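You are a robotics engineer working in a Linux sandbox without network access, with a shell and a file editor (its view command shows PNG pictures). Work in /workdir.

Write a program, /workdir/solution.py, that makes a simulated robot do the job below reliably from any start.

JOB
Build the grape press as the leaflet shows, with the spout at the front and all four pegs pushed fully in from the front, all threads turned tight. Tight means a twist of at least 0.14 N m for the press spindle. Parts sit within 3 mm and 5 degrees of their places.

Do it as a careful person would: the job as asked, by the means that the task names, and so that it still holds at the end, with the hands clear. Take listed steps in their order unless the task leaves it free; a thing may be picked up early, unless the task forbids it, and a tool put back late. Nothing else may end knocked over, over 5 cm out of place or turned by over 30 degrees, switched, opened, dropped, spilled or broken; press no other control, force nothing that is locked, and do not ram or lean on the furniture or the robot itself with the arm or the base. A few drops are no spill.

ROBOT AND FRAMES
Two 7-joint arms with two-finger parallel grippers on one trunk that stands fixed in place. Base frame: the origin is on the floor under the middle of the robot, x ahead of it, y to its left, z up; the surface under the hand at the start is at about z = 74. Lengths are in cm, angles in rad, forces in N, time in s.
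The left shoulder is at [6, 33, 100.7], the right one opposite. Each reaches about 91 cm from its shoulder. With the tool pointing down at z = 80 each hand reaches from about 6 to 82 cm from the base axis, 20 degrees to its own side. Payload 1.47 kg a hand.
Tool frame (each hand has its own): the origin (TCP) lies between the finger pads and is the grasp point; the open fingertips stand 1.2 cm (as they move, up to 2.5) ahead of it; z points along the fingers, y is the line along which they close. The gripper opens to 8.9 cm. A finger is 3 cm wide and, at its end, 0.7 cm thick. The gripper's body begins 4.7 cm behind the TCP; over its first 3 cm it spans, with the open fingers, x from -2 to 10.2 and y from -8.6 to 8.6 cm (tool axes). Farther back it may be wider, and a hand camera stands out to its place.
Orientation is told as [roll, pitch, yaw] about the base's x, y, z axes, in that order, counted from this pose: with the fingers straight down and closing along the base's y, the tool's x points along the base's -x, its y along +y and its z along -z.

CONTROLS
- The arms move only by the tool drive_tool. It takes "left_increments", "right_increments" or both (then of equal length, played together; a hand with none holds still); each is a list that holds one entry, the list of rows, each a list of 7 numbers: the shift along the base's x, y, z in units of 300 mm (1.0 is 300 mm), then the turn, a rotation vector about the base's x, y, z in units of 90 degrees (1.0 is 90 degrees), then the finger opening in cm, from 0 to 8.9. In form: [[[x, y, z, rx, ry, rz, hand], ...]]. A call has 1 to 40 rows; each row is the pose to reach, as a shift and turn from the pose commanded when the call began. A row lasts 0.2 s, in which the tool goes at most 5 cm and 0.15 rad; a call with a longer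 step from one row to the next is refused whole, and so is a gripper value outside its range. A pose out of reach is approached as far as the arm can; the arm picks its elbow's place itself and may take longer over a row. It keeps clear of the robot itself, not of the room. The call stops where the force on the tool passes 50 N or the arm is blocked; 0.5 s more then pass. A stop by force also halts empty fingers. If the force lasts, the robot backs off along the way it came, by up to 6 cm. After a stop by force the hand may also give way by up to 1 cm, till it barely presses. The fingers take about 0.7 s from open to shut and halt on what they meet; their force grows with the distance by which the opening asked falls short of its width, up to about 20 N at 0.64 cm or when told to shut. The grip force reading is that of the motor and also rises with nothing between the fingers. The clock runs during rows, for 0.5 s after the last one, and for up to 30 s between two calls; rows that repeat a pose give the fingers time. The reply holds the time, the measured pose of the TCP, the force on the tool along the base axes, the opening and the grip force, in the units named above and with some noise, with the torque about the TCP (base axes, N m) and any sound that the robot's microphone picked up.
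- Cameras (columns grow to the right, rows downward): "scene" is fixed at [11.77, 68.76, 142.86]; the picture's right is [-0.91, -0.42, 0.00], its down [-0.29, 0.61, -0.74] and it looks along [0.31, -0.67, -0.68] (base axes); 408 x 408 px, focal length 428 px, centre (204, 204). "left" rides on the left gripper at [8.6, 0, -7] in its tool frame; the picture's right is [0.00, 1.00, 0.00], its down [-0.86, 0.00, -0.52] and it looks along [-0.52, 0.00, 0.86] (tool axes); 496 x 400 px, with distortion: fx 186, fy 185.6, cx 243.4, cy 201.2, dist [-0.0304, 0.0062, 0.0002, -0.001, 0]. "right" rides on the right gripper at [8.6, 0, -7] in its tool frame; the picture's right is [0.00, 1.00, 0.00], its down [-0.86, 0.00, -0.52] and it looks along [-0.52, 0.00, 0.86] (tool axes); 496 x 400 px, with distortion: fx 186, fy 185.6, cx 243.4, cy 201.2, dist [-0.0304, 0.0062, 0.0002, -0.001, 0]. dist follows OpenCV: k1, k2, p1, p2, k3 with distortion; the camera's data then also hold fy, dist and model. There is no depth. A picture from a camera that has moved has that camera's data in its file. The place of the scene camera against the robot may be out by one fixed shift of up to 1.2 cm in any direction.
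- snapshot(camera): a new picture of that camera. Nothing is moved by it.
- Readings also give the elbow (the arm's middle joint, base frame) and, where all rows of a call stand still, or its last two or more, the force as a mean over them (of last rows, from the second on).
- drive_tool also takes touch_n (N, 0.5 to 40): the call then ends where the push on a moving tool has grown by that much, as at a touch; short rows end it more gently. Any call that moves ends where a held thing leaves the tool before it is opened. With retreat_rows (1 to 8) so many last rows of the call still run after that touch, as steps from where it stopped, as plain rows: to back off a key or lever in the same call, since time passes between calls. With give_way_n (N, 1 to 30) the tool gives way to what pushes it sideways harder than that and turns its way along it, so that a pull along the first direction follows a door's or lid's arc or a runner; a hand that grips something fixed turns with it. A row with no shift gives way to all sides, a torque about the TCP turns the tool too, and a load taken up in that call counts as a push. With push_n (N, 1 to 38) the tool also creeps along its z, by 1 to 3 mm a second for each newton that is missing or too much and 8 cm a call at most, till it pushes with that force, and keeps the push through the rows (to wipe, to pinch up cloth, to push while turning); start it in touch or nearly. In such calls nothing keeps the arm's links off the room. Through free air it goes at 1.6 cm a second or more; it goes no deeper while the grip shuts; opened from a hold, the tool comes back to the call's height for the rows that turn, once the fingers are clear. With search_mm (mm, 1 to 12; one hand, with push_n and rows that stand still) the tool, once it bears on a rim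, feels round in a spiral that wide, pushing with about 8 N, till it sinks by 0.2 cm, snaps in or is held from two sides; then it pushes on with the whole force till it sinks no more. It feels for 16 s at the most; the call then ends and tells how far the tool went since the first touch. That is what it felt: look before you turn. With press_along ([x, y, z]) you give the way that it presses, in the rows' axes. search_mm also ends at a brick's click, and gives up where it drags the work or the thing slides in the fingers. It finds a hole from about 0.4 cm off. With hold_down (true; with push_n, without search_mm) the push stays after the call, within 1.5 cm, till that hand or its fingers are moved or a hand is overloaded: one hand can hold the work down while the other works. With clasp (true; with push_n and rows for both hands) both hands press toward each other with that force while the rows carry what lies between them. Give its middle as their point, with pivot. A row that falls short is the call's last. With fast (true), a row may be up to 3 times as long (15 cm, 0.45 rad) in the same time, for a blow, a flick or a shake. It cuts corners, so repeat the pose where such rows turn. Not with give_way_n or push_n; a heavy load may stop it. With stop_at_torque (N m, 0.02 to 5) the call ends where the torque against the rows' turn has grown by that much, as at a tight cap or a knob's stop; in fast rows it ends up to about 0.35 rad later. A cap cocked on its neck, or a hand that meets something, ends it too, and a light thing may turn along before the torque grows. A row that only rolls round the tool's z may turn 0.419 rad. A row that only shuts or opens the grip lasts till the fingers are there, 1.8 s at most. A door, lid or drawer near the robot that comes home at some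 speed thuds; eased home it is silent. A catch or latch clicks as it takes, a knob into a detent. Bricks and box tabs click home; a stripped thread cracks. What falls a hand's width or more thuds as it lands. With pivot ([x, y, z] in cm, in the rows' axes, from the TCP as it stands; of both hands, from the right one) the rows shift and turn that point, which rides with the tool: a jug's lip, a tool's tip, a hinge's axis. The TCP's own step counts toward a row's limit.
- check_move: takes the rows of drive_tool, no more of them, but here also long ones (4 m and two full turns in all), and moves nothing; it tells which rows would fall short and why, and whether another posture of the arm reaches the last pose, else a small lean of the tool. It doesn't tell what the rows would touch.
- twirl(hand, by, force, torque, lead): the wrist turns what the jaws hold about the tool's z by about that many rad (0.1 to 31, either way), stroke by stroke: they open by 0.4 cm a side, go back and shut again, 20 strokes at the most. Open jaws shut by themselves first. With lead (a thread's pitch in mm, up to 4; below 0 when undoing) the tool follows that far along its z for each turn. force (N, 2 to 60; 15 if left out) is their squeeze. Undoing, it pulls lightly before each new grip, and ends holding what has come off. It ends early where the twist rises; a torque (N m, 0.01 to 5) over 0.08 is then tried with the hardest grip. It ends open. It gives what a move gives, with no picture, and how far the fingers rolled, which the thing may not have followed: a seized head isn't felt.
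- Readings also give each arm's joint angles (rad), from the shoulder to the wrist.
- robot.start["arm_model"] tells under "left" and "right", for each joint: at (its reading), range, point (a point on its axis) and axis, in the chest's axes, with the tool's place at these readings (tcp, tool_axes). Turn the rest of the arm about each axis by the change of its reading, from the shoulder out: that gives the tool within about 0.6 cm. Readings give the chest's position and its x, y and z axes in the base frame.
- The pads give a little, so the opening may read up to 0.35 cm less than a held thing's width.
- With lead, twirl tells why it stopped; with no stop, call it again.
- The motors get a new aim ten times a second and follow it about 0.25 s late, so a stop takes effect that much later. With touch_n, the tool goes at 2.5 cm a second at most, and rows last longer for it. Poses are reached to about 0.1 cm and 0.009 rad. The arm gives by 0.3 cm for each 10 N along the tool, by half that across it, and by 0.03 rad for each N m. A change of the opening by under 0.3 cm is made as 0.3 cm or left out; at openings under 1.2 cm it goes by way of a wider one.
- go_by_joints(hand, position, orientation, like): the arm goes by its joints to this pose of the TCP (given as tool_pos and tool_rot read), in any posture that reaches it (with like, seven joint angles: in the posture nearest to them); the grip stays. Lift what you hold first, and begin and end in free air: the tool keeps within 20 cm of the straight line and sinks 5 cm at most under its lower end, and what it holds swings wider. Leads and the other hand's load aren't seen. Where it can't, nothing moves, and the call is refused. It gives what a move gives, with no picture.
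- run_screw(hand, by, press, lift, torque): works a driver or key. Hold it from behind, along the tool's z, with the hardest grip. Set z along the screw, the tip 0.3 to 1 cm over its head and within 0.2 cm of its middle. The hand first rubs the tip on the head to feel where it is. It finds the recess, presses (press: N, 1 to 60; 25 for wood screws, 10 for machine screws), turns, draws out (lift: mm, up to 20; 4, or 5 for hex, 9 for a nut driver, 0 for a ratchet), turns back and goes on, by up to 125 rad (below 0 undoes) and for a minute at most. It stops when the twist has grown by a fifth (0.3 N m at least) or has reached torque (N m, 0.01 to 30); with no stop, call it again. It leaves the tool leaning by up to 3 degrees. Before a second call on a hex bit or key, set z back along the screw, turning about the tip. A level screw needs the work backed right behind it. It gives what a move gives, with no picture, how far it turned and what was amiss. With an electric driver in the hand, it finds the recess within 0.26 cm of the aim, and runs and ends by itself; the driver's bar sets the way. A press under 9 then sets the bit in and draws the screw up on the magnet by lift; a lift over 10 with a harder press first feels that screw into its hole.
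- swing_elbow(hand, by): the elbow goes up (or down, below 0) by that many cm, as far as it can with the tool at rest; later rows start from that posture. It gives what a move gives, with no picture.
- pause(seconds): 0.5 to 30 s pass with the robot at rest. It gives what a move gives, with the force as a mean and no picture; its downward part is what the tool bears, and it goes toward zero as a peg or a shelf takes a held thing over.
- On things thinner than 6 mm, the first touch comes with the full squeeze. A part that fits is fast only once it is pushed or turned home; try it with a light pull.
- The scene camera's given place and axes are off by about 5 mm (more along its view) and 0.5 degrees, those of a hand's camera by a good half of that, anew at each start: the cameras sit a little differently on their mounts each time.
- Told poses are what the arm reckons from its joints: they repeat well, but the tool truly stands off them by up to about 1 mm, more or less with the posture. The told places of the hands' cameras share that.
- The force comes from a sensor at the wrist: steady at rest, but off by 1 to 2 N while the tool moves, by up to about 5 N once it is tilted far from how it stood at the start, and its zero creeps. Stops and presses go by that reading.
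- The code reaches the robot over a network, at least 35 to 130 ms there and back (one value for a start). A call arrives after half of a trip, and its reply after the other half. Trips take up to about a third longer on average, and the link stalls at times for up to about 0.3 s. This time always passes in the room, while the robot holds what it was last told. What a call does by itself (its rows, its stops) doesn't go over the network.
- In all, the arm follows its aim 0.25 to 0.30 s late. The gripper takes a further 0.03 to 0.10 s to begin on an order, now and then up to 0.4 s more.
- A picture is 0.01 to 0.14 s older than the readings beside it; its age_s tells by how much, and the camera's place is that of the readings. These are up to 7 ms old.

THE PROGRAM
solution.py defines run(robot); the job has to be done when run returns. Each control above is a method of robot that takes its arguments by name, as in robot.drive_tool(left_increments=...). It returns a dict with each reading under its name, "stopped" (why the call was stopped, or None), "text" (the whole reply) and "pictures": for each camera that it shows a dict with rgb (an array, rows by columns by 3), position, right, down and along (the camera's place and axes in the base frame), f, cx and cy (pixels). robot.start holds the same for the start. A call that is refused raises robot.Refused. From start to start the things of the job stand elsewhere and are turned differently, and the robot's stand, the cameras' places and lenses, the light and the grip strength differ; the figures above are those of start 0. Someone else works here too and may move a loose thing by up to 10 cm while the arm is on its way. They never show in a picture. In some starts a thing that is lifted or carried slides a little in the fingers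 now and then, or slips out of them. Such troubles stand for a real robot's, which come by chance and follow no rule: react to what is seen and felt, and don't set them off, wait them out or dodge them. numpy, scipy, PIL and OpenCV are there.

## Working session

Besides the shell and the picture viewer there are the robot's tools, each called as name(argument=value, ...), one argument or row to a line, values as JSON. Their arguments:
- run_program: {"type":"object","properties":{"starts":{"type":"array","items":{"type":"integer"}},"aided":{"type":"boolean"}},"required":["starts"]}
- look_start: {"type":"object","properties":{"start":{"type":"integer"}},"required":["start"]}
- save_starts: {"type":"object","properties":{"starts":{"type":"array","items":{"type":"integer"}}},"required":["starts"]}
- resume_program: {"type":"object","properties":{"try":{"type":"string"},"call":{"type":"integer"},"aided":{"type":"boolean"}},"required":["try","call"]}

Start 0 reads:
t: 0.0
left_tool_pos: [38.67, 6.08, 107.94]
left_tool_rot: [-0.001, -0.002, 0.0]
left_wrist_force: [0.0, 0.0, 0.0]
left_torque: [0.0, 0.0, 0.0]
left_grip_width: 8.88
left_grip_force: 0.0
left_joint angles: [0.646, -0.19, 0.038, 1.922, 0.007, 1.407, -2.459]
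left_elbow: [5.62, 33.09, 130.49]
right_tool_pos: [37.47, -27.14, 107.84]
right_tool_rot: [0.0, 0.0, 0.0]
right_wrist_force: [0.0, 0.0, 0.0]
right_torque: [0.0, 0.0, 0.0]
right_grip_width: 8.88
right_grip_force: 0.0
right_joint angles: [1.265, -0.803, -0.7, 2.185, -0.482, 1.621, -2.431]
right_elbow: [3.7, -51.5, 123.92]
chest position: [0.0, 0.01, 100.7]
chest axes: [[1.0, -0.0002, 0.0], [0.0002, 1.0, 0.0], [0.0, 0.0, 1.0]]
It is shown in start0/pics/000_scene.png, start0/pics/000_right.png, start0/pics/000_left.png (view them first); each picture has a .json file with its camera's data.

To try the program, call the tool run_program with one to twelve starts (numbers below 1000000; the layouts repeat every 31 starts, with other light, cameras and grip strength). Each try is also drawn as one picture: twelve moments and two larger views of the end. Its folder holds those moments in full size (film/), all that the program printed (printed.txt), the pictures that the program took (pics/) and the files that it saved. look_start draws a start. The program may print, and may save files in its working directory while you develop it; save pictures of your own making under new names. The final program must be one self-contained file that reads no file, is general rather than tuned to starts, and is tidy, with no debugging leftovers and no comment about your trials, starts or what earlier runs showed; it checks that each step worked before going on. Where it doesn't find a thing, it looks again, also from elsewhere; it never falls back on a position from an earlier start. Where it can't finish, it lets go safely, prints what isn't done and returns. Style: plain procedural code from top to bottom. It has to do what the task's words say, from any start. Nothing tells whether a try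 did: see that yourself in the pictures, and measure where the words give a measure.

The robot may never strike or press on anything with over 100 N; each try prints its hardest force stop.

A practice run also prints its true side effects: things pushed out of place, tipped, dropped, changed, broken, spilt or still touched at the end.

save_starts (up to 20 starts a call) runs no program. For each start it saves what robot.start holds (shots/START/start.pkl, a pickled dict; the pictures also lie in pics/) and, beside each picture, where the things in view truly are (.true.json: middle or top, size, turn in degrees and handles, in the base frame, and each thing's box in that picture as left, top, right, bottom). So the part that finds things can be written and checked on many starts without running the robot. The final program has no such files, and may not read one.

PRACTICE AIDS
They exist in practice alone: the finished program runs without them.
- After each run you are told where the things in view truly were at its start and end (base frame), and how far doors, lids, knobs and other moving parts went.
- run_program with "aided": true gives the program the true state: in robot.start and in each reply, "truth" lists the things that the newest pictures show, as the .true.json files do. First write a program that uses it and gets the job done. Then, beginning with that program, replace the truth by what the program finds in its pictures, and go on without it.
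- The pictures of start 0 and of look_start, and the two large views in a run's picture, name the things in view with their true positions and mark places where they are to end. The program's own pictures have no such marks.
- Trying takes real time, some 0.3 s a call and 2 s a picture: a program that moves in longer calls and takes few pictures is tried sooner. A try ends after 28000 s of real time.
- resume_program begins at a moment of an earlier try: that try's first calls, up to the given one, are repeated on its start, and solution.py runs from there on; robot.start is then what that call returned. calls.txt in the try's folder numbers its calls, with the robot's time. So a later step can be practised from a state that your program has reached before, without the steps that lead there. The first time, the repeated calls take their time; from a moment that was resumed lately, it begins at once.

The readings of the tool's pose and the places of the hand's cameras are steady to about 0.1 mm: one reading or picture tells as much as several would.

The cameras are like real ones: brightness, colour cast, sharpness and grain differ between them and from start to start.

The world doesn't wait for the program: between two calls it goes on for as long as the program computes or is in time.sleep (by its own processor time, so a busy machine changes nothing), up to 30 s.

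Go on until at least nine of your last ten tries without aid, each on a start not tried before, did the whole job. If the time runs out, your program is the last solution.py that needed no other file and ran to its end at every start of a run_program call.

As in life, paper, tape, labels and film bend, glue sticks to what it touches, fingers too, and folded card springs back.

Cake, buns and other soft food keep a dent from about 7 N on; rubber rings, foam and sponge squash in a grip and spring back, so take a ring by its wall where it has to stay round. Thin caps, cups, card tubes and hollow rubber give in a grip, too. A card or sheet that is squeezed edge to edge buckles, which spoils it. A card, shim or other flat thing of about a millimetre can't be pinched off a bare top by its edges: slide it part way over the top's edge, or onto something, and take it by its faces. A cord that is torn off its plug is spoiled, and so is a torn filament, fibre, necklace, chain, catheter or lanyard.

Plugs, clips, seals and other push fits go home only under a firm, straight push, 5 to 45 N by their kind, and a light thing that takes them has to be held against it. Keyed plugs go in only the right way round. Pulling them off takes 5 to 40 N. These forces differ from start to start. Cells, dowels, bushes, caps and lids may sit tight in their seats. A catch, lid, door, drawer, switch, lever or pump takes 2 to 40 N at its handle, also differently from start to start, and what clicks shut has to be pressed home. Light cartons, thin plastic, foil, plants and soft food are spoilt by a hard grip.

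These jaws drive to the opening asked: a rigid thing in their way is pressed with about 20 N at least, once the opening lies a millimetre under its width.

```bash
cd /workdir; ls -laR . | head -50; cat start0/pics/*.json; nproc; free -g; python3 -c "import cv2, scipy, numpy; print(cv2.__version__, scipy.__version__, numpy.__version__)"; pip list 2>/dev/null
```

```text
.:
total 16
drwxr-xr-x  4 agent agent 4096 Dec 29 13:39 .
drwxr-xr-x 22 root  root  4096 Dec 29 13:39 ..
drwxr-xr-x  2 agent agent 4096 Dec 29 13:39 pics
drwxr-xr-x  3 agent agent 4096 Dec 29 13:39 start0

./pics:
total 8
drwxr-xr-x 2 agent agent 4096 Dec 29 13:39 .
drwxr-xr-x 4 agent agent 4096 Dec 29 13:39 ..

./start0:
total 12
drwxr-xr-x 3 agent agent 4096 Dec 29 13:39 .
drwxr-xr-x 4 agent agent 4096 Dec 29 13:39 ..
drwxr-xr-x 2 agent agent 4096 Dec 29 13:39 pics

./start0/pics:
total 888
drwxr-xr-x 2 agent agent   4096 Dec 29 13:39 .
drwxr-xr-x 3 agent agent   4096 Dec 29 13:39 ..
-rw-r--r-- 1 agent agent    268 Jan  1  1970 000_left.json
-rw-r--r-- 1 agent agent 275640 Jan  1  1970 000_left.png
-rw-r--r-- 1 agent agent    273 Jan  1  1970 000_right.json
-rw-r--r-- 1 agent agent 291157 Jan  1  1970 000_right.png
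-rw-r--r-- 1 agent agent    196 Jan  1  1970 000_scene.json
-rw-r--r-- 1 agent agent 311730 Jan  1  1970 000_scene.png
{"position": [30.16, 6.18, 114.89], "right": [0.0004, 1.0, -0.0007], "down": [0.8557, 0.0, 0.5175], "along": [0.5175, -0.0008, -0.8557], "f": 186.0, "cx": 243.4, "cy": 201.2, "fy": 185.6, "dist": [-0.0304, 0.0062, 0.0002, -0.001, 0], "model": "radial", "age_s": 0.031}{"position": [28.94, -27.12, 114.84], "right": [-0.0001, 1.0, 0.0009], "down": [0.8564, -0.0004, 0.5164], "along": [0.5164, 0.0009, -0.8564], "f": 186.0, "cx": 243.4, "cy": 201.2, "fy": 185.6, "dist": [-0.0304, 0.0062, 0.0002, -0.001, 0], "model": "radial", "age_s": 0.043}{"position": [11.77, 68.76, 142.86], "right": [-0.9054, -0.4246, 0.0], "down": [-0.2879, 0.6138, -0.7351], "along": [0.3121, -0.6655, -0.678], "f": 427.6, "cx": 204.0, "cy": 204.0, "age_s": 0.085}2
               total        used        free      shared  buff/cache   available
Mem:               3           0           3           0           0           3
Swap:              0           0           0
4.12.0 1.16.1 2.3.5
```

View /workdir/start0/pics/000_scene.png

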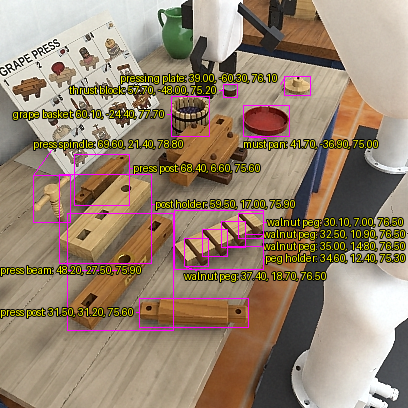

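View /workdir/start0/pics/000_right.png

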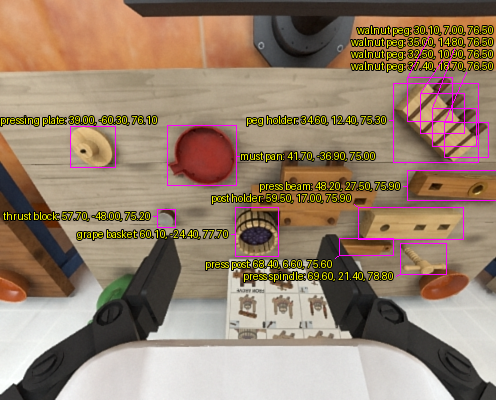

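View /workdir/start0/pics/000_left.png

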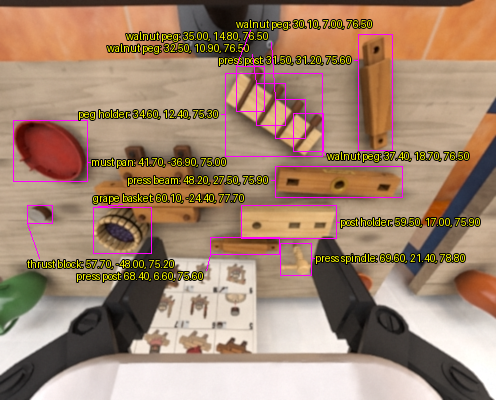

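save_starts(
  starts=[0,1,2,3,4,5,6,7,8,9,10,11,12,13,14,15,16,17,18,19],
)

```text
shots/0: start.pkl, pics/000_scene.true.json, pics/000_right.true.json, pics/000_left.true.json
shots/1: start.pkl, pics/000_scene.true.json, pics/000_right.true.json, pics/000_left.true.json
shots/2: start.pkl, pics/000_scene.true.json, pics/000_right.true.json, pics/000_left.true.json
shots/3: start.pkl, pics/000_scene.true.json, pics/000_right.true.json, pics/000_left.true.json
shots/4: start.pkl, pics/000_scene.true.json, pics/000_right.true.json, pics/000_left.true.json
shots/5: start.pkl, pics/000_scene.true.json, pics/000_right.true.json, pics/000_left.true.json
shots/6: start.pkl, pics/000_scene.true.json, pics/000_right.true.json, pics/000_left.true.json
shots/7: start.pkl, pics/000_scene.true.json, pics/000_right.true.json, pics/000_left.true.json
shots/8: start.pkl, pics/000_scene.true.json, pics/000_right.true.json, pics/000_left.true.json
shots/9: start.pkl, pics/000_scene.true.json, pics/000_right.true.json, pics/000_left.true.json
shots/10: start.pkl, pics/000_scene.true.json, pics/000_right.true.json, pics/000_left.true.json
shots/11: start.pkl, pics/000_scene.true.json, pics/000_right.true.json, pics/000_left.true.json
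shots/12: start.pkl, pics/000_scene.true.json, pics/000_right.true.json, pics/000_left.true.json
shots/13: start.pkl, pics/000_scene.true.json, pics/000_right.true.json, pics/000_left.true.json
shots/14: start.pkl, pics/000_scene.true.json, pics/000_right.true.json, pics/000_left.true.json
shots/15: start.pkl, pics/000_scene.true.json, pics/000_right.true.json, pics/000_left.true.json
shots/16: start.pkl, pics/000_scene.true.json, pics/000_right.true.json, pics/000_left.true.json
shots/17: start.pkl, pics/000_scene.true.json, pics/000_right.true.json, pics/000_left.true.json
shots/18: start.pkl, pics/000_scene.true.json, pics/000_right.true.json, pics/000_left.true.json
shots/19: start.pkl, pics/000_scene.true.json, pics/000_right.true.json, pics/000_left.true.json
```

look_start(
  start=1,
)

```text
t: 0.0
left_tool_pos: [43.73, 15.13, 104.8]
left_tool_rot: [0.0, 0.0, -0.002]
left_wrist_force: [0.0, 0.0, 0.0]
left_torque: [0.0, 0.0, 0.0]
left_grip_width: 8.88
left_grip_force: 0.0
left_joint angles: [0.702, -0.216, -0.234, 2.03, -0.051, 1.321, -2.656]
left_elbow: [5.79, 34.82, 130.39]
right_tool_pos: [42.86, -17.38, 106.24]
right_tool_rot: [-0.002, -0.002, 0.0]
right_wrist_force: [0.0, 0.0, 0.0]
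right_torque: [0.0, 0.0, 0.0]
right_grip_width: 8.88
right_grip_force: 0.0
right_joint angles: [1.464, -0.456, -0.857, 2.032, -0.344, 1.428, -2.431]
right_elbow: [8.9, -43.2, 128.5]
chest position: [0.0, 0.01, 100.71]
chest axes: [[1.0, -0.0002, 0.0], [0.0002, 1.0, 0.0], [0.0, 0.0, 1.0]]
pictures: runs/002_start1/pics/000_scene.png, runs/002_start1/pics/000_right.png, runs/002_start1/pics/000_left.png
```

```bash
cd /workdir; ls -R shots/0 runs; python3 -c "
import json
for c in ['scene','right','left']:
    d=json.load(open(f'shots/0/pics/000_{c}.true.json'))
    print(c, type(d))
    for t in (d if isinstance(d,list) else d.items()): print('  ',t)
"
python3 -c "
import pickle
d=pickle.load(open('/workdir/shots/0/start.pkl','rb'))
for k,v in d.items():
    if k!='pictures': print(k,':',v)
    else:
        for c,p in v.items(): print(c,{a:(b if a!='rgb' else b.shape) for a,b in p.items()})
"
```

```text
runs:
002_start1

runs/002_start1:
pics

runs/002_start1/pics:
000_left.json
000_left.png
000_right.json
000_right.png
000_scene.json
000_scene.png

shots/0:
pics
start.pkl

shots/0/pics:
000_left.json
000_left.png
000_left.true.json
000_right.json
000_right.png
000_right.true.json
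000_scene.json
000_scene.png
000_scene.true.json
scene <class 'dict'>
   ('time_s', 0.0)
   ('things', [{'name': 'must pan', 'centre': [41.7, -36.9, 75.0], 'size': [13.2, 15.7, 2.0], 'yaw': 21.0, 'tilt': 0, 'foot_top_z': [74.0, 76.0], 'box': [243, 105, 289, 136]}, {'name': 'grape basket', 'centre': [60.1, -24.4, 77.7], 'size': [10.4, 10.4, 7.5], 'yaw': -32.0, 'tilt': 0, 'foot_top_z': [74.0, 81.5], 'box': [171, 96, 209, 136]}, {'name': 'pressing plate', 'centre': [39.0, -60.3, 76.1], 'size': [8.5, 8.5, 4.2], 'yaw': -150.0, 'tilt': 0, 'foot_top_z': [74.0, 78.2], 'box': [284, 76, 310, 95]}, {'name': 'thrust block', 'centre': [57.7, -48.0, 75.2], 'size': [4.3, 4.3, 2.4], 'yaw': -55.0, 'tilt': 0, 'foot_top_z': [74.0, 76.4], 'box': [223, 84, 237, 97]}, {'name': 'press beam', 'centre': [48.2, 27.5, 75.9], 'size': [27.4, 4.8, 3.8], 'yaw': 86.0, 'tilt': 0, 'foot_top_z': [74.0, 77.8], 'box': [67, 213, 173, 330]}, {'name': 'press post', 'centre': [31.5, 31.2, 75.6], 'size': [3.6, 3.2, 19.4], 'yaw': -67.0, 'tilt': 90, 'foot_top_z': [74.0, 77.2], 'box': [139, 298, 248, 327]}, {'name': 'walnut peg', 'centre': [37.4, 18.7, 76.5], 'size': [1.8, 1.8, 7.6], 'yaw': -122.0, 'tilt': 90, 'foot_top_z': [75.4, 77.5], 'box': [184, 238, 208, 266]}, {'name': 'walnut peg', 'centre': [32.5, 10.9, 76.5], 'size': [1.8, 1.8, 7.6], 'yaw': -122.0, 'tilt': 90, 'foot_top_z': [75.4, 77.5], 'box': [221, 221, 245, 247]}, {'name': 'press post', 'centre': [68.4, 6.6, 75.6], 'size': [3.6, 3.2, 19.4], 'yaw': 179.0, 'tilt': 90, 'foot_top_z': [74.0, 77.2], 'box': [74, 154, 129, 205]}, {'name': 'walnut peg', 'centre': [35.0, 14.8, 76.5], 'size': [1.8, 1.8, 7.6], 'yaw': -122.0, 'tilt': 90, 'foot_top_z': [75.4, 77.5], 'box': [202, 229, 227, 256]}, {'name': 'walnut peg', 'centre': [30.1, 7.0, 76.5], 'size': [1.8, 1.8,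 7.6], 'yaw': -122.0, 'tilt': 90, 'foot_top_z': [75.4, 77.5], 'box': [238, 213, 263, 238]}, {'name': 'press spindle', 'centre': [69.6, 21.4, 78.8], 'size': [11.6, 3.2, 9.7], 'yaw': 92.0, 'tilt': 0, 'foot_top_z': [74.0, 83.7], 'box': [33, 175, 70, 222]}, {'name': 'peg holder', 'centre': [34.6, 12.4, 75.3], 'size': [19.0, 5.2, 2.6], 'yaw': -122.0, 'tilt': 0, 'foot_top_z': [74.0, 76.6], 'box': [174, 210, 263, 269]}, {'name': 'post holder', 'centre': [59.5, 17.0, 75.9], 'size': [23.0, 8.0, 3.8], 'yaw': -90.0, 'tilt': 0, 'foot_top_z': [74.0, 77.8], 'box': [59, 174, 151, 263]}])
right <class 'dict'>
   ('time_s', 0.0)
   ('things', [{'name': 'must pan', 'centre': [41.7, -36.9, 75.0], 'size': [13.2, 15.7, 2.0], 'yaw': 21.0, 'tilt': 0, 'foot_top_z': [74.0, 76.0], 'box': [167, 125, 236, 185]}, {'name': 'grape basket', 'centre': [60.1, -24.4, 77.7], 'size': [10.4, 10.4, 7.5], 'yaw': -32.0, 'tilt': 0, 'foot_top_z': [74.0, 81.5], 'box': [235, 207, 278, 256]}, {'name': 'pressing plate', 'centre': [39.0, -60.3, 76.1], 'size': [8.5, 8.5, 4.2], 'yaw': -150.0, 'tilt': 0, 'foot_top_z': [74.0, 78.2], 'box': [70, 126, 115, 167]}, {'name': 'thrust block', 'centre': [57.7, -48.0, 75.2], 'size': [4.3, 4.3, 2.4], 'yaw': -55.0, 'tilt': 0, 'foot_top_z': [74.0, 76.4], 'box': [157, 209, 175, 227]}, {'name': 'press beam', 'centre': [48.2, 27.5, 75.9], 'size': [27.4, 4.8, 3.8], 'yaw': 86.0, 'tilt': 0, 'foot_top_z': [74.0, 77.8], 'box': [407, 170, 499, 200]}, {'name': 'press post', 'centre': [31.5, 31.2, 75.6], 'size': [3.6, 3.2, 19.4], 'yaw': -67.0, 'tilt': 90, 'foot_top_z': [74.0, 77.2]}, {'name': 'walnut peg', 'centre': [37.4, 18.7, 76.5], 'size': [1.8, 1.8, 7.6], 'yaw': -122.0, 'tilt': 90, 'foot_top_z': [75.4, 77.5], 'box': [444, 122, 488, 157]}, {'name': 'walnut peg', 'centre': [32.5, 10.9, 76.5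], 'size': [1.8, 1.8, 7.6], 'yaw': -122.0, 'tilt': 90, 'foot_top_z': [75.4, 77.5], 'box': [420, 93, 464, 133]}, {'name': 'press post', 'centre': [68.4, 6.6, 75.6], 'size': [3.6, 3.2, 19.4], 'yaw': 179.0, 'tilt': 90, 'foot_top_z': [74.0, 77.2], 'box': [339, 238, 393, 255]}, {'name': 'walnut peg', 'centre': [35.0, 14.8, 76.5], 'size': [1.8, 1.8, 7.6], 'yaw': -122.0, 'tilt': 90, 'foot_top_z': [75.4, 77.5], 'box': [432, 108, 476, 146]}, {'name': 'walnut peg', 'centre': [30.1, 7.0, 76.5], 'size': [1.8, 1.8, 7.6], 'yaw': -122.0, 'tilt': 90, 'foot_top_z': [75.4, 77.5], 'box': [407, 77, 452, 121]}, {'name': 'press spindle', 'centre': [69.6, 21.4, 78.8], 'size': [11.6, 3.2, 9.7], 'yaw': 92.0, 'tilt': 0, 'foot_top_z': [74.0, 83.7], 'box': [400, 243, 446, 274]}, {'name': 'peg holder', 'centre': [34.6, 12.4, 75.3], 'size': [19.0, 5.2, 2.6], 'yaw': -122.0, 'tilt': 0, 'foot_top_z': [74.0, 76.6], 'box': [393, 83, 478, 162]}, {'name': 'post holder', 'centre': [59.5, 17.0, 75.9], 'size': [23.0, 8.0, 3.8], 'yaw': -90.0, 'tilt': 0, 'foot_top_z': [74.0, 77.8], 'box': [358, 207, 463, 239]}])
left <class 'dict'>
   ('time_s', 0.0)
   ('things', [{'name': 'must pan', 'centre': [41.7, -36.9, 75.0], 'size': [13.2, 15.7, 2.0], 'yaw': 21.0, 'tilt': 0, 'foot_top_z': [74.0, 76.0], 'box': [13, 120, 87, 181]}, {'name': 'grape basket', 'centre': [60.1, -24.4, 77.7], 'size': [10.4, 10.4, 7.5], 'yaw': -32.0, 'tilt': 0, 'foot_top_z': [74.0, 81.5], 'box': [93, 207, 151, 253]}, {'name': 'pressing plate', 'centre': [39.0, -60.3, 76.1], 'size': [8.5, 8.5, 4.2], 'yaw': -150.0, 'tilt': 0, 'foot_top_z': [74.0, 78.2]}, {'name': 'thrust block', 'centre': [57.7, -48.0, 75.2], 'size': [4.3, 4.3, 2.4], 'yaw': -55.0, 'tilt': 0, 'foot_top_z': [74.0, 76.4], 'box': [27, 205, 52, 223]}, {'name': 'press beam', 'centre': [48.2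, 27.5, 75.9], 'size': [27.4, 4.8, 3.8], 'yaw': 86.0, 'tilt': 0, 'foot_top_z': [74.0, 77.8], 'box': [275, 166, 402, 197]}, {'name': 'press post', 'centre': [31.5, 31.2, 75.6], 'size': [3.6, 3.2, 19.4], 'yaw': -67.0, 'tilt': 90, 'foot_top_z': [74.0, 77.2], 'box': [358, 34, 392, 150]}, {'name': 'walnut peg', 'centre': [37.4, 18.7, 76.5], 'size': [1.8, 1.8, 7.6], 'yaw': -122.0, 'tilt': 90, 'foot_top_z': [75.4, 77.5], 'box': [293, 113, 323, 151]}, {'name': 'walnut peg', 'centre': [32.5, 10.9, 76.5], 'size': [1.8, 1.8, 7.6], 'yaw': -122.0, 'tilt': 90, 'foot_top_z': [75.4, 77.5], 'box': [256, 83, 285, 125]}, {'name': 'press post', 'centre': [68.4, 6.6, 75.6], 'size': [3.6, 3.2, 19.4], 'yaw': 179.0, 'tilt': 90, 'foot_top_z': [74.0, 77.2], 'box': [210, 237, 279, 254]}, {'name': 'walnut peg', 'centre': [35.0, 14.8, 76.5], 'size': [1.8, 1.8, 7.6], 'yaw': -122.0, 'tilt': 90, 'foot_top_z': [75.4, 77.5], 'box': [275, 99, 305, 138]}, {'name': 'walnut peg', 'centre': [30.1, 7.0, 76.5], 'size': [1.8, 1.8, 7.6], 'yaw': -122.0, 'tilt': 90, 'foot_top_z': [75.4, 77.5], 'box': [236, 66, 264, 111]}, {'name': 'press spindle', 'centre': [69.6, 21.4, 78.8], 'size': [11.6, 3.2, 9.7], 'yaw': 92.0, 'tilt': 0, 'foot_top_z': [74.0, 83.7], 'box': [280, 243, 311, 275]}, {'name': 'peg holder', 'centre': [34.6, 12.4, 75.3], 'size': [19.0, 5.2, 2.6], 'yaw': -122.0, 'tilt': 0, 'foot_top_z': [74.0, 76.6], 'box': [225, 73, 322, 156]}, {'name': 'post holder', 'centre': [59.5, 17.0, 75.9], 'size': [23.0, 8.0, 3.8], 'yaw': -90.0, 'tilt': 0, 'foot_top_z': [74.0, 77.8], 'box': [241, 205, 336, 238]}])
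stopped : None
text : t: 0.0
left_tool_pos: [38.67, 6.08, 107.94]
left_tool_rot: [-0.001, -0.002, 0.0]
left_wrist_force: [0.0, 0.0, 0.0]
left_torque: [0.0, 0.0, 0.0]
left_grip_width: 8.88
left_grip_force: 0.0
left_joint angles: [0.646, -0.19, 0.038, 1.922, 0.007, 1.407, -2.459]
left_elbow: [5.62, 33.09, 130.49]
right_tool_pos: [37.47, -27.14, 107.84]
right_tool_rot: [0.0, 0.0, 0.0]
right_wrist_force: [0.0, 0.0, 0.0]
right_torque: [0.0, 0.0, 0.0]
right_grip_width: 8.88
right_grip_force: 0.0
right_joint angles: [1.265, -0.803, -0.7, 2.185, -0.482, 1.621, -2.431]
right_elbow: [3.7, -51.5, 123.92]
chest position: [0.0, 0.01, 100.7]
chest axes: [[1.0, -0.0002, 0.0], [0.0002, 1.0, 0.0], [0.0, 0.0, 1.0]]
t : 0.0
left_tool_pos : [38.67, 6.08, 107.94]
left_tool_rot : [-0.001, -0.002, 0.0]
left_wrist_force : [0.0, 0.0, 0.0]
left_torque : [0.0, 0.0, 0.0]
left_grip_width : 8.88
left_grip_force : 0.0
left_joint angles : [0.646, -0.19, 0.038, 1.922, 0.007, 1.407, -2.459]
left_elbow : [5.62, 33.09, 130.49]
right_tool_pos : [37.47, -27.14, 107.84]
right_tool_rot : [0.0, 0.0, 0.0]
right_wrist_force : [0.0, 0.0, 0.0]
right_torque : [0.0, 0.0, 0.0]
right_grip_width : 8.88
right_grip_force : 0.0
right_joint angles : [1.265, -0.803, -0.7, 2.185, -0.482, 1.621, -2.431]
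right_elbow : [3.7, -51.5, 123.92]
chest position : [0.0, 0.01, 100.7]
chest axes : [[1.0, -0.0002, 0.0], [0.0002, 1.0, 0.0], [0.0, 0.0, 1.0]]
scene {'position': array([ 11.77,  68.76, 142.86]), 'right': array([-0.9054, -0.4246,  0.    ]), 'down': array([-0.2879,  0.6138, -0.7351]), 'along': array([ 0.3121, -0.6655, -0.678 ]), 'f': 427.6, 'cx': 204.0, 'cy': 204.0, 'age_s': 0.085, 'rgb': (408, 408, 3)}
right {'position': array([ 28.94, -27.12, 114.84]), 'right': array([-1.e-04,  1.e+00,  9.e-04]), 'down': array([ 8.564e-01, -4.000e-04,  5.164e-01]), 'along': array([ 0.5164,  0.0009, -0.8564]), 'f': 186.0, 'cx': 243.4, 'cy': 201.2, 'fy': 185.6, 'dist': array([-0.0304,  0.0062,  0.0002, -0.001 ,  0.    ]), 'model': 'radial', 'age_s': 0.043, 'rgb': (400, 496, 3)}
left {'position': array([ 30.16,   6.18, 114.89]), 'right': array([ 4.e-04,  1.e+00, -7.e-04]), 'down': array([0.8557, 0.    , 0.5175]), 'along': array([ 5.175e-01, -8.000e-04, -8.557e-01]), 'f': 186.0, 'cx': 243.4, 'cy': 201.2, 'fy': 185.6, 'dist': array([-0.0304,  0.0062,  0.0002, -0.001 ,  0.    ]), 'model': 'radial', 'age_s': 0.031, 'rgb': (400, 496, 3)}
arm_model : {'left': {'at': [0.64577, -0.18954, 0.03822, 1.92231, 0.00785, 1.40708, -2.45952], 'range': [[-3.05433, 3.05433], [-2.02458, 2.05949], [-3.05433, 3.05433], [-0.05236, 3.15905], [-3.05433, 3.05433], [-1.65806, 3.10669], [-3.05433, 3.05433]], 'point': [[6.0, 33.0, 0.0], [6.0, 33.0, 0.0], [1.59, 36.32, 28.77], [5.58, 33.06, 29.76], [32.76, 10.92, 31.89], [32.76, 10.92, 31.89], [38.67, 6.12, 22.2]], 'axis': [[0.0, 0.0, -1.0], [0.6018, 0.7986, 0.0], [0.1505, -0.1134, -0.9821], [0.6313, 0.7755, 0.0072], [-0.7661, 0.6222, 0.1612], [0.6304, 0.7763, -0.0005], [-0.0011, 0.0015, 1.0]], 'slides': [False, False, False, False, False, False, False], 'tcp': [38.68,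 6.09, 7.22], 'tool_axes': [[-1.0, -0.0001, -0.0011], [-0.0001, 1.0, -0.0015], [0.0011, -0.0015, -1.0]]}, 'right': {'at': [1.26536, -0.80355, -0.699, 2.18498, -0.48189, 1.62124, -2.43142], 'range': [[-3.05433, 3.05433], [-2.02458, 2.05949], [-3.05433, 3.05433], [-0.05236, 3.15905], [-3.05433, 3.05433], [-1.65806, 3.10669], [-3.05433, 3.05433]], 'point': [[6.0, -33.0, 0.0], [6.0, -33.0, 0.0], [-0.34, -53.11, 20.34], [3.72, -51.47, 23.23], [31.72, -32.1, 31.81], [31.72, -32.1, 31.81], [37.48, -27.14, 22.11]], 'axis': [[0.0, 0.0, 1.0], [-0.9537, 0.3008, 0.0], [-0.2165, -0.6865, 0.6942], [-0.5957, 0.6562, 0.4632], [0.7569, 0.6516, 0.0502], [-0.6525, 0.7578, 0.0004], [-0.0004, 0.0001, -1.0]], 'slides': [False, False, False, False, False, False, False], 'tcp': [37.47, -27.14, 7.13], 'tool_axes': [[-1.0, -0.0006, 0.0004], [-0.0006, 1.0, 0.0002], [-0.0004, 0.0001, -1.0]]}}
```

```bash
cd /workdir; mkdir -p tmp; python3 -c "
import cv2
for s in [0,1]:
  for c in ['scene','left','right']:
    im=cv2.imread(f'shots/{s}/pics/000_{c}.png')
    cv2.imwrite(f'tmp/s{s}_{c}.png',cv2.resize(im,None,fx=3,fy=3,interpolation=cv2.INTER_CUBIC))
"
```

```text
(no output)
```

View /workdir/tmp/s0_scene.png

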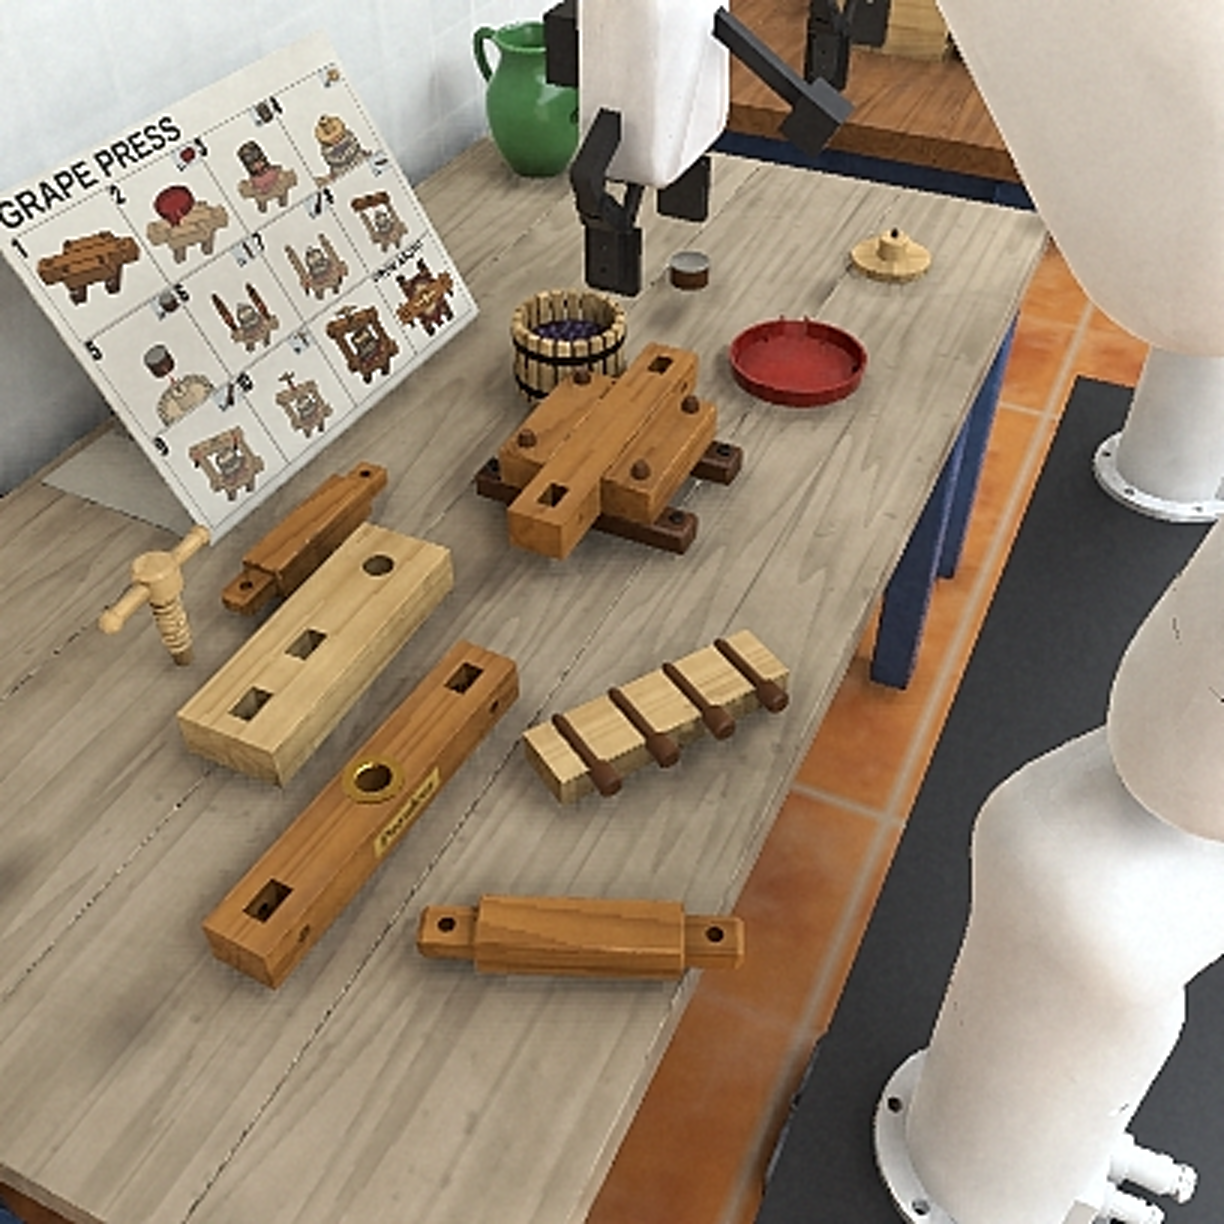

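View /workdir/runs/002_start1/pics/000_scene.png

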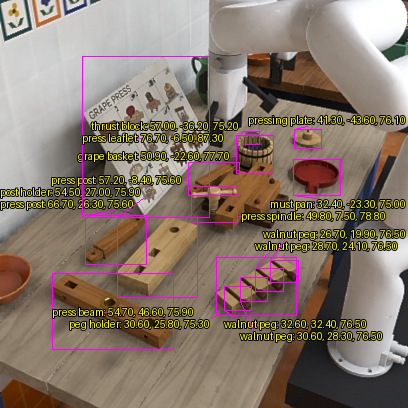

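save_starts(
  starts=[20,21,22,23,24,25,26,27,28,29,30],
)

```text
shots/20: start.pkl, pics/000_scene.true.json, pics/000_right.true.json, pics/000_left.true.json
shots/21: start.pkl, pics/000_scene.true.json, pics/000_right.true.json, pics/000_left.true.json
shots/22: start.pkl, pics/000_scene.true.json, pics/000_right.true.json, pics/000_left.true.json
shots/23: start.pkl, pics/000_scene.true.json, pics/000_right.true.json, pics/000_left.true.json
shots/24: start.pkl, pics/000_scene.true.json, pics/000_right.true.json, pics/000_left.true.json
shots/25: start.pkl, pics/000_scene.true.json, pics/000_right.true.json, pics/000_left.true.json
shots/26: start.pkl, pics/000_scene.true.json, pics/000_right.true.json, pics/000_left.true.json
shots/27: start.pkl, pics/000_scene.true.json, pics/000_right.true.json, pics/000_left.true.json
shots/28: start.pkl, pics/000_scene.true.json, pics/000_right.true.json, pics/000_left.true.json
shots/29: start.pkl, pics/000_scene.true.json, pics/000_right.true.json, pics/000_left.true.json
shots/30: start.pkl, pics/000_scene.true.json, pics/000_right.true.json, pics/000_left.true.json
```

```bash
cd /workdir; python3 -c "
import cv2, numpy as np
for k in range(3):
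  ims=[]
  for s in range(k*12,k*12+12):
    im=cv2.imread(f'shots/{s}/pics/000_scene.png') if s<31 else None
    if im is None: im=np.zeros((408,408,3),np.uint8)
    im=cv2.resize(im,(408,408))
    cv2.putText(im,str(s),(5,400),0,0.8,(0,255,255),2)
    ims.append(im)
  cv2.imwrite(f'tmp/all{k}.png',np.vstack([np.hstack(ims[i*4:i*4+4]) for i in range(3)]))
"
python3 -c "
import json
for s in range(31):
    seen={}
    for c in ['scene','right','left']:
        d=json.load(open(f'/workdir/shots/{s}/pics/000_{c}.true.json'))
        for t in d['things']:
            seen[(t['name'],tuple(t['centre']))]=t
    print('---',s)
    print('; '.join(f\"{k[0].split()[-1]} {t['centre']} y{t['yaw']:.0f} t{t['tilt']}\" for k,t in sorted(seen.items()) if 'walnut' not in k[0]))
"
```

```text
--- 0
basket [60.1, -24.4, 77.7] y-32 t0; pan [41.7, -36.9, 75.0] y21 t0; holder [34.6, 12.4, 75.3] y-122 t0; holder [59.5, 17.0, 75.9] y-90 t0; beam [48.2, 27.5, 75.9] y86 t0; post [31.5, 31.2, 75.6] y-67 t90; post [68.4, 6.6, 75.6] y179 t90; spindle [69.6, 21.4, 78.8] y92 t0; plate [39.0, -60.3, 76.1] y-150 t0; block [57.7, -48.0, 75.2] y-55 t0
--- 1
basket [50.9, -22.6, 77.7] y75 t0; pan [32.4, -23.3, 75.0] y-168 t0; holder [30.6, 25.8, 75.3] y-115 t0; holder [54.5, 27.0, 75.9] y-90 t0; beam [54.7, 46.6, 75.9] y-4 t0; leaflet [76.7, -6.5, 87.3] y-88 t0; post [57.2, -8.4, 75.6] y165 t90; post [66.7, 26.3, 75.6] y-8 t90; spindle [49.8, 7.5, 78.8] y36 t0; plate [41.3, -43.6, 76.1] y27 t0; block [57.0, -36.2, 75.2] y47 t0
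--- 2
basket [51.9, -38.2, 77.7] y173 t0; pan [32.7, -32.5, 75.0] y-106 t0; holder [26.8, 11.4, 75.3] y-77 t0; holder [54.5, 17.0, 75.9] y-90 t0; beam [41.2, 17.9, 75.9] y-87 t0; leaflet [73.1, -19.1, 87.3] y-85 t0; post [29.5, 33.8, 75.6] y151 t90; post [70.7, 16.8, 75.6] y161 t90; spindle [51.8, -2.4, 78.8] y46 t0; plate [46.3, -51.1, 76.1] y0 t0; block [67.5, -48.6, 75.2] y-134 t0
--- 3
basket [68.5, -15.8, 77.7] y-168 t0; pan [48.9, -12.6, 75.0] y-98 t0; holder [37.3, 36.8, 75.3] y-73 t0; holder [64.5, 37.0, 75.9] y-90 t0; beam [54.1, 46.3, 75.9] y82 t0; post [57.6, 23.7, 75.6] y-104 t90; post [72.8, 15.0, 75.6] y-3 t90; spindle [40.5, 8.3, 75.3] y29 t84; plate [37.3, -28.8, 76.1] y-73 t0; block [68.3, -36.6, 75.2] y-15 t0
--- 4
basket [55.0, -24.8, 77.7] y29 t0; pan [36.7, -16.2, 75.0] y-103 t0; holder [36.2, 21.7, 75.3] y-104 t0; holder [59.5, 32.0, 75.9] y-90 t0; beam [50.5, 36.6, 75.9] y-90 t0; post [70.3, 25.8, 83.7] y82 t0; post [74.5, 40.0, 75.6] y57 t90; spindle [67.9, 0.8, 75.3] y-88 t84; plate [37.0, -37.7, 76.1] y88 t0; block [57.2, -36.2, 75.2] y89 t0
--- 5
basket [49.8, -30.2, 77.7] y22 t0; pan [33.9, -15.9, 75.0] y-175 t0; holder [32.0, 31.1, 75.3] y-101 t0; holder [59.5, 32.0, 75.9] y-90 t0; beam [49.6, 35.6, 75.9] y86 t0; post [56.2, 15.0, 83.7] y76 t0; post [65.7, 8.1, 75.6] y12 t90; spindle [54.3, -5.7, 78.8] y45 t0; plate [45.3, -49.6, 76.1] y173 t0; block [66.1, -41.3, 75.2] y149 t0
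--- 6
basket [49.7, -31.2, 77.7] y-147 t0; pan [38.5, -13.5, 75.0] y-82 t0; holder [37.1, 21.4, 75.3] y-110 t0; holder [59.5, 32.0, 75.9] y-90 t0; beam [47.7, 49.0, 75.9] y178 t0; post [48.2, 37.7, 83.7] y-108 t0; post [62.5, 3.9, 78.9] y113 t65; spindle [61.3, -8.6, 75.3] y121 t84; plate [35.0, -29.9, 76.1] y-66 t0; block [72.1, -38.9, 75.2] y-99 t0
--- 7
basket [57.4, -29.6, 77.7] y-90 t0; pan [38.6, -27.7, 75.0] y106 t0; holder [31.9, 18.9, 75.3] y-92 t0; holder [59.5, 22.0, 75.9] y-90 t0; beam [48.0, 22.8, 75.9] y-90 t0; post [34.9, 38.0, 75.6] y125 t90; post [35.1, -6.1, 75.6] y-13 t90; spindle [67.9, -1.0, 75.3] y97 t84; plate [45.0, -48.1, 76.1] y109 t0; block [60.6, -18.7, 75.2] y-81 t0
--- 8
basket [51.9, -10.8, 77.7] y161 t0; pan [34.3, -11.8, 75.0] y163 t0; holder [32.7, 31.4, 75.3] y-107 t0; holder [54.5, 37.0, 75.9] y-90 t0; beam [42.8, 41.0, 75.9] y-89 t0; post [61.7, 54.1, 75.6] y85 t90; post [63.3, 37.7, 75.6] y2 t90; spindle [59.4, 18.4, 75.3] y117 t84; plate [32.0, -33.1, 76.1] y-132 t0; block [51.5, -25.1, 75.2] y-105 t0
--- 9
basket [61.8, -23.8, 77.7] y119 t0; pan [40.1, -35.3, 75.0] y-67 t0; holder [38.8, 20.1, 75.3] y-111 t0; holder [59.5, 22.0, 75.9] y-90 t0; beam [49.8, 27.0, 75.9] y-94 t0; post [37.9, 4.6, 83.7] y22 t0; post [65.9, -8.3, 75.6] y-5 t90; spindle [69.9, 35.4, 75.3] y-2 t84; plate [51.5, -58.9, 76.1] y-84 t0; block [64.6, -44.6, 75.2] y0 t0
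--- 10
basket [71.2, -17.8, 77.7] y180 t0; pan [54.4, -32.3, 75.0] y-5 t0; holder [40.0, 11.6, 75.3] y-106 t0; holder [64.5, 17.0, 75.9] y-90 t0; beam [51.4, 22.7, 75.9] y-95 t0; post [59.4, 30.8, 83.7] y3 t0; post [68.4, 36.8, 75.6] y41 t90; spindle [49.6, -2.0, 78.8] y176 t0; plate [39.7, -36.8, 76.1] y3 t0; block [66.2, -41.3, 75.2] y115 t0
--- 11
basket [58.4, -16.0, 77.7] y22 t0; pan [32.6, -15.6, 75.0] y99 t0; holder [35.0, 32.8, 75.3] y-79 t0; holder [54.5, 32.0, 75.9] y-90 t0; beam [44.0, 48.8, 75.9] y91 t0; post [32.4, 11.4, 75.6] y141 t90; post [51.4, 14.3, 83.7] y23 t0; spindle [66.7, 34.1, 75.3] y-156 t84; plate [30.0, -37.1, 76.1] y-59 t0; block [46.8, -15.7, 75.2] y-36 t0
--- 12
basket [65.8, -23.1, 77.7] y-2 t0; pan [43.6, -36.4, 75.0] y98 t0; holder [37.9, 27.5, 75.3] y-68 t0; holder [65.2, 30.4, 75.9] y-81 t0; beam [51.3, 32.5, 75.9] y-86 t0; post [75.4, 30.8, 75.6] y175 t90; post [80.9, 24.1, 75.8] y146 t90; spindle [59.0, 8.2, 78.8] y55 t0; plate [65.7, -38.0, 76.1] y-19 t0; block [49.5, -15.0, 75.2] y150 t0
--- 13
basket [64.2, -47.5, 77.7] y41 t0; pan [37.2, -27.6, 75.0] y29 t0; holder [38.5, 20.0, 75.3] y-90 t0; holder [59.5, 22.0, 75.9] y-90 t0; beam [48.5, 24.0, 75.9] y-90 t0; leaflet [81.4, -7.0, 87.3] y-90 t0; post [29.7, 5.8, 75.6] y100 t90; post [68.8, 32.0, 75.6] y-150 t90; spindle [61.1, 1.5, 75.3] y-172 t84; plate [46.9, -51.2, 76.1] y98 t0; block [66.0, -31.1, 75.2] y165 t0
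--- 14
basket [60.1, -35.6, 77.7] y-35 t0; pan [31.2, -10.8, 75.0] y-89 t0; holder [34.8, 36.6, 75.3] y-114 t0; holder [54.5, 37.0, 75.9] y-90 t0; beam [45.3, 41.5, 75.9] y-89 t0; leaflet [77.8, 1.0, 87.3] y-87 t0; post [25.3, 48.6, 75.6] y-40 t90; post [62.1, 23.7, 75.6] y-5 t90; spindle [35.8, 20.8, 75.3] y-6 t84; plate [48.9, -10.5, 76.1] y-152 t0; block [62.8, -9.3, 75.2] y-111 t0
--- 15
basket [57.5, -18.4, 77.7] y-117 t0; pan [31.7, -27.8, 75.0] y-21 t0; holder [34.2, 28.4, 75.3] y-85 t0; holder [54.5, 27.0, 75.9] y-90 t0; beam [45.9, 27.1, 75.9] y-93 t0; post [32.7, 11.4, 75.6] y-120 t90; post [62.9, 33.5, 75.6] y160 t90; spindle [30.7, -2.8, 75.3] y163 t84; plate [52.9, -41.4, 76.1] y8 t0; block [60.3, -30.8, 75.2] y-41 t0
--- 16
basket [57.8, -31.0, 77.7] y-111 t0; pan [35.8, -26.7, 75.0] y142 t0; holder [44.8, 16.9, 75.3] y-98 t0; holder [54.5, 22.0, 75.9] y-90 t0; beam [48.7, 38.5, 75.9] y-1 t0; post [60.1, -1.1, 83.7] y-3 t0; post [62.1, 34.0, 78.0] y-91 t74; spindle [29.3, 15.9, 75.3] y74 t84; plate [41.9, -43.4, 76.1] y100 t0; block [64.5, -50.6, 75.2] y61 t0
--- 17
basket [49.8, -32.3, 77.7] y4 t0; pan [31.9, -24.4, 75.0] y176 t0; holder [31.4, 24.1, 75.3] y-73 t0; holder [54.5, 27.0, 75.9] y-90 t0; beam [43.8, 25.7, 75.9] y-90 t0; leaflet [77.0, -0.5, 87.3] y-91 t0; post [55.8, 0.6, 83.7] y71 t0; post [63.0, 30.9, 83.7] y94 t0; spindle [59.0, 10.2, 75.3] y90 t84; plate [31.2, -45.4, 76.1] y-172 t0; block [61.2, -6.4, 75.2] y-159 t0
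--- 18
basket [58.0, -17.8, 77.7] y-80 t0; pan [36.3, -27.2, 75.0] y110 t0; holder [27.8, 20.5, 75.3] y-73 t0; holder [54.5, 27.0, 75.9] y-90 t0; beam [43.5, 32.5, 75.9] y-95 t0; leaflet [77.0, -3.6, 87.3] y-88 t0; post [29.8, 45.9, 75.6] y153 t90; post [68.3, 38.9, 75.6] y6 t90; spindle [53.0, 9.6, 75.5] y167 t87; plate [53.7, -44.6, 76.1] y-75 t0; block [57.6, -29.0, 75.2] y-163 t0
--- 19
basket [51.3, -1.4, 77.7] y-171 t0; pan [38.5, 14.5, 75.0] y-1 t0; holder [43.5, 45.0, 75.3] y-90 t0; holder [64.5, 47.0, 75.9] y-90 t0; beam [53.1, 55.8, 75.9] y85 t0; post [35.0, 46.0, 75.6] y-5 t90; post [75.7, 44.4, 75.6] y-2 t90; spindle [67.3, 12.0, 75.3] y-1 t84; plate [36.8, -9.0, 76.1] y-86 t0; block [57.6, -29.2, 75.2] y-63 t0
--- 20
basket [64.6, -8.3, 77.7] y-1 t0; pan [46.2, -26.2, 75.0] y-88 t0; holder [34.2, 11.2, 75.3] y-85 t0; holder [59.5, 22.0, 75.9] y-90 t0; beam [46.1, 28.9, 75.9] y91 t0; post [42.7, 9.5, 83.7] y-163 t0; post [54.7, 8.6, 75.6] y-125 t90; spindle [75.0, 10.4, 78.8] y79 t0; plate [49.6, -44.2, 76.1] y-89 t0; block [64.9, -36.8, 75.2] y49 t0
--- 21
basket [54.0, -35.0, 77.7] y-176 t0; pan [34.8, -31.9, 75.0] y-78 t0; holder [26.9, 12.4, 75.3] y-83 t0; holder [54.5, 17.0, 75.9] y-90 t0; beam [40.9, 18.7, 75.9] y-90 t0; leaflet [78.0, -22.5, 87.3] y-86 t0; post [59.0, -8.0, 75.6] y14 t90; post [67.4, 18.6, 75.6] y-146 t90; spindle [39.9, -0.1, 78.8] y-18 t0; plate [36.0, -52.2, 76.1] y-128 t0; block [52.0, -52.6, 75.2] y139 t0
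--- 22
basket [61.6, -13.6, 77.7] y8 t0; pan [42.2, -13.8, 75.0] y3 t0; holder [43.1, 39.6, 75.3] y-120 t0; holder [64.5, 37.0, 75.9] y-90 t0; beam [55.1, 38.7, 75.9] y-86 t0; leaflet [80.6, -1.3, 87.3] y-93 t0; post [39.7, 18.4, 75.6] y-20 t90; post [72.3, 48.6, 83.7] y46 t0; spindle [76.8, 35.1, 78.8] y38 t0; plate [57.1, -36.5, 76.1] y65 t0; block [44.5, -37.4, 75.2] y150 t0
--- 23
basket [51.9, -20.8, 77.7] y128 t0; pan [31.8, -24.1, 75.0] y-120 t0; holder [35.0, 19.9, 75.3] y-89 t0; holder [54.5, 27.0, 75.9] y-90 t0; beam [42.9, 28.3, 75.9] y-94 t0; leaflet [77.7, 3.6, 87.3] y-91 t0; post [25.7, 31.8, 75.6] y-4 t90; post [62.8, 11.2, 75.6] y-1 t90; spindle [32.2, 1.1, 75.3] y-106 t84; plate [53.8, -39.6, 76.1] y-175 t0; block [59.9, -51.7, 75.2] y68 t0
--- 24
basket [57.7, -38.2, 77.7] y-169 t0; pan [38.9, -32.7, 75.0] y-39 t0; holder [31.3, 21.4, 75.3] y-91 t0; holder [58.9, 21.5, 75.9] y-90 t0; beam [48.0, 22.5, 75.9] y-92 t0; leaflet [82.1, 0.3, 87.3] y-92 t0; post [52.8, 39.6, 75.6] y85 t90; post [65.7, 18.1, 83.7] y56 t0; spindle [62.3, 7.1, 75.3] y105 t84; plate [64.3, -22.0, 76.1] y-8 t0; block [44.7, -53.7, 75.2] y72 t0
--- 25
basket [47.4, -46.2, 77.7] y-110 t0; pan [37.4, -27.3, 75.0] y-34 t0; holder [30.8, 20.9, 75.3] y-98 t0; holder [59.5, 22.0, 75.9] y-90 t0; beam [46.9, 29.5, 75.9] y-87 t0; post [61.1, 22.8, 79.4] y91 t90; post [65.3, 8.2, 75.6] y157 t90; spindle [65.0, -6.4, 75.3] y-148 t84; plate [74.0, -39.5, 76.1] y103 t0; block [56.5, -24.5, 75.2] y-117 t0
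--- 26
basket [58.2, -27.2, 77.7] y71 t0; pan [33.1, -37.4, 75.0] y-73 t0; holder [29.6, 14.4, 75.3] y-76 t0; holder [54.5, 17.0, 75.9] y-90 t0; beam [42.1, 19.3, 75.9] y-85 t0; leaflet [78.0, -11.8, 87.3] y-86 t0; post [49.5, 1.9, 83.7] y-100 t0; post [60.6, 5.1, 75.6] y-21 t90; spindle [62.4, -7.3, 75.3] y-44 t84; plate [43.1, -52.6, 76.1] y-6 t0; block [53.9, -38.3, 75.2] y112 t0
--- 27
basket [34.9, -14.5, 77.7] y5 t0; pan [37.2, -31.5, 75.0] y-80 t0; holder [38.2, 23.5, 75.3] y-100 t0; holder [59.5, 22.0, 75.9] y-90 t0; beam [49.3, 26.7, 75.9] y-88 t0; leaflet [81.6, -17.7, 87.3] y-80 t0; post [58.7, 4.3, 83.7] y-87 t0; post [64.2, -8.9, 83.7] y-126 t0; spindle [72.0, 28.8, 75.3] y-24 t84; plate [48.0, -46.8, 76.1] y-20 t0; block [44.8, -18.4, 75.2] y-174 t0
--- 28
basket [60.0, -43.3, 77.7] y-20 t0; pan [53.1, -25.7, 75.0] y100 t0; holder [36.5, 14.3, 75.3] y-100 t0; holder [59.5, 22.0, 75.9] y-90 t0; beam [47.2, 26.3, 75.9] y-93 t0; post [61.0, -3.2, 83.7] y-114 t0; post [68.4, 23.1, 75.6] y-10 t90; spindle [35.0, -7.6, 75.3] y-93 t84; plate [38.6, -50.8, 76.1] y1 t0; block [35.9, -41.0, 75.2] y54 t0
--- 29
basket [62.1, -22.1, 77.7] y117 t0; pan [39.3, -35.7, 75.0] y-13 t0; holder [39.3, 15.3, 75.3] y-97 t0; holder [59.5, 22.0, 75.9] y-90 t0; beam [48.7, 29.6, 75.9] y-85 t0; leaflet [80.7, -7.0, 87.3] y-90 t0; post [29.4, 22.0, 75.6] y-5 t90; post [37.7, 41.3, 75.6] y120 t90; spindle [70.5, 22.7, 78.8] y-101 t0; plate [50.4, -56.4, 76.1] y-137 t0; block [60.3, -35.1, 75.2] y156 t0
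--- 30
basket [57.3, -19.9, 77.7] y-166 t0; pan [38.1, -27.8, 75.0] y108 t0; holder [29.5, 28.8, 75.3] y-75 t0; holder [54.1, 24.9, 75.9] y-100 t0; beam [41.5, 25.4, 75.9] y-84 t0; post [63.7, 43.8, 75.6] y9 t90; post [70.3, 25.9, 75.8] y-9 t90; spindle [57.3, 5.1, 75.3] y-174 t84; plate [40.8, -47.7, 76.1] y56 t0; block [63.9, -40.0, 75.2] y109 t0
```

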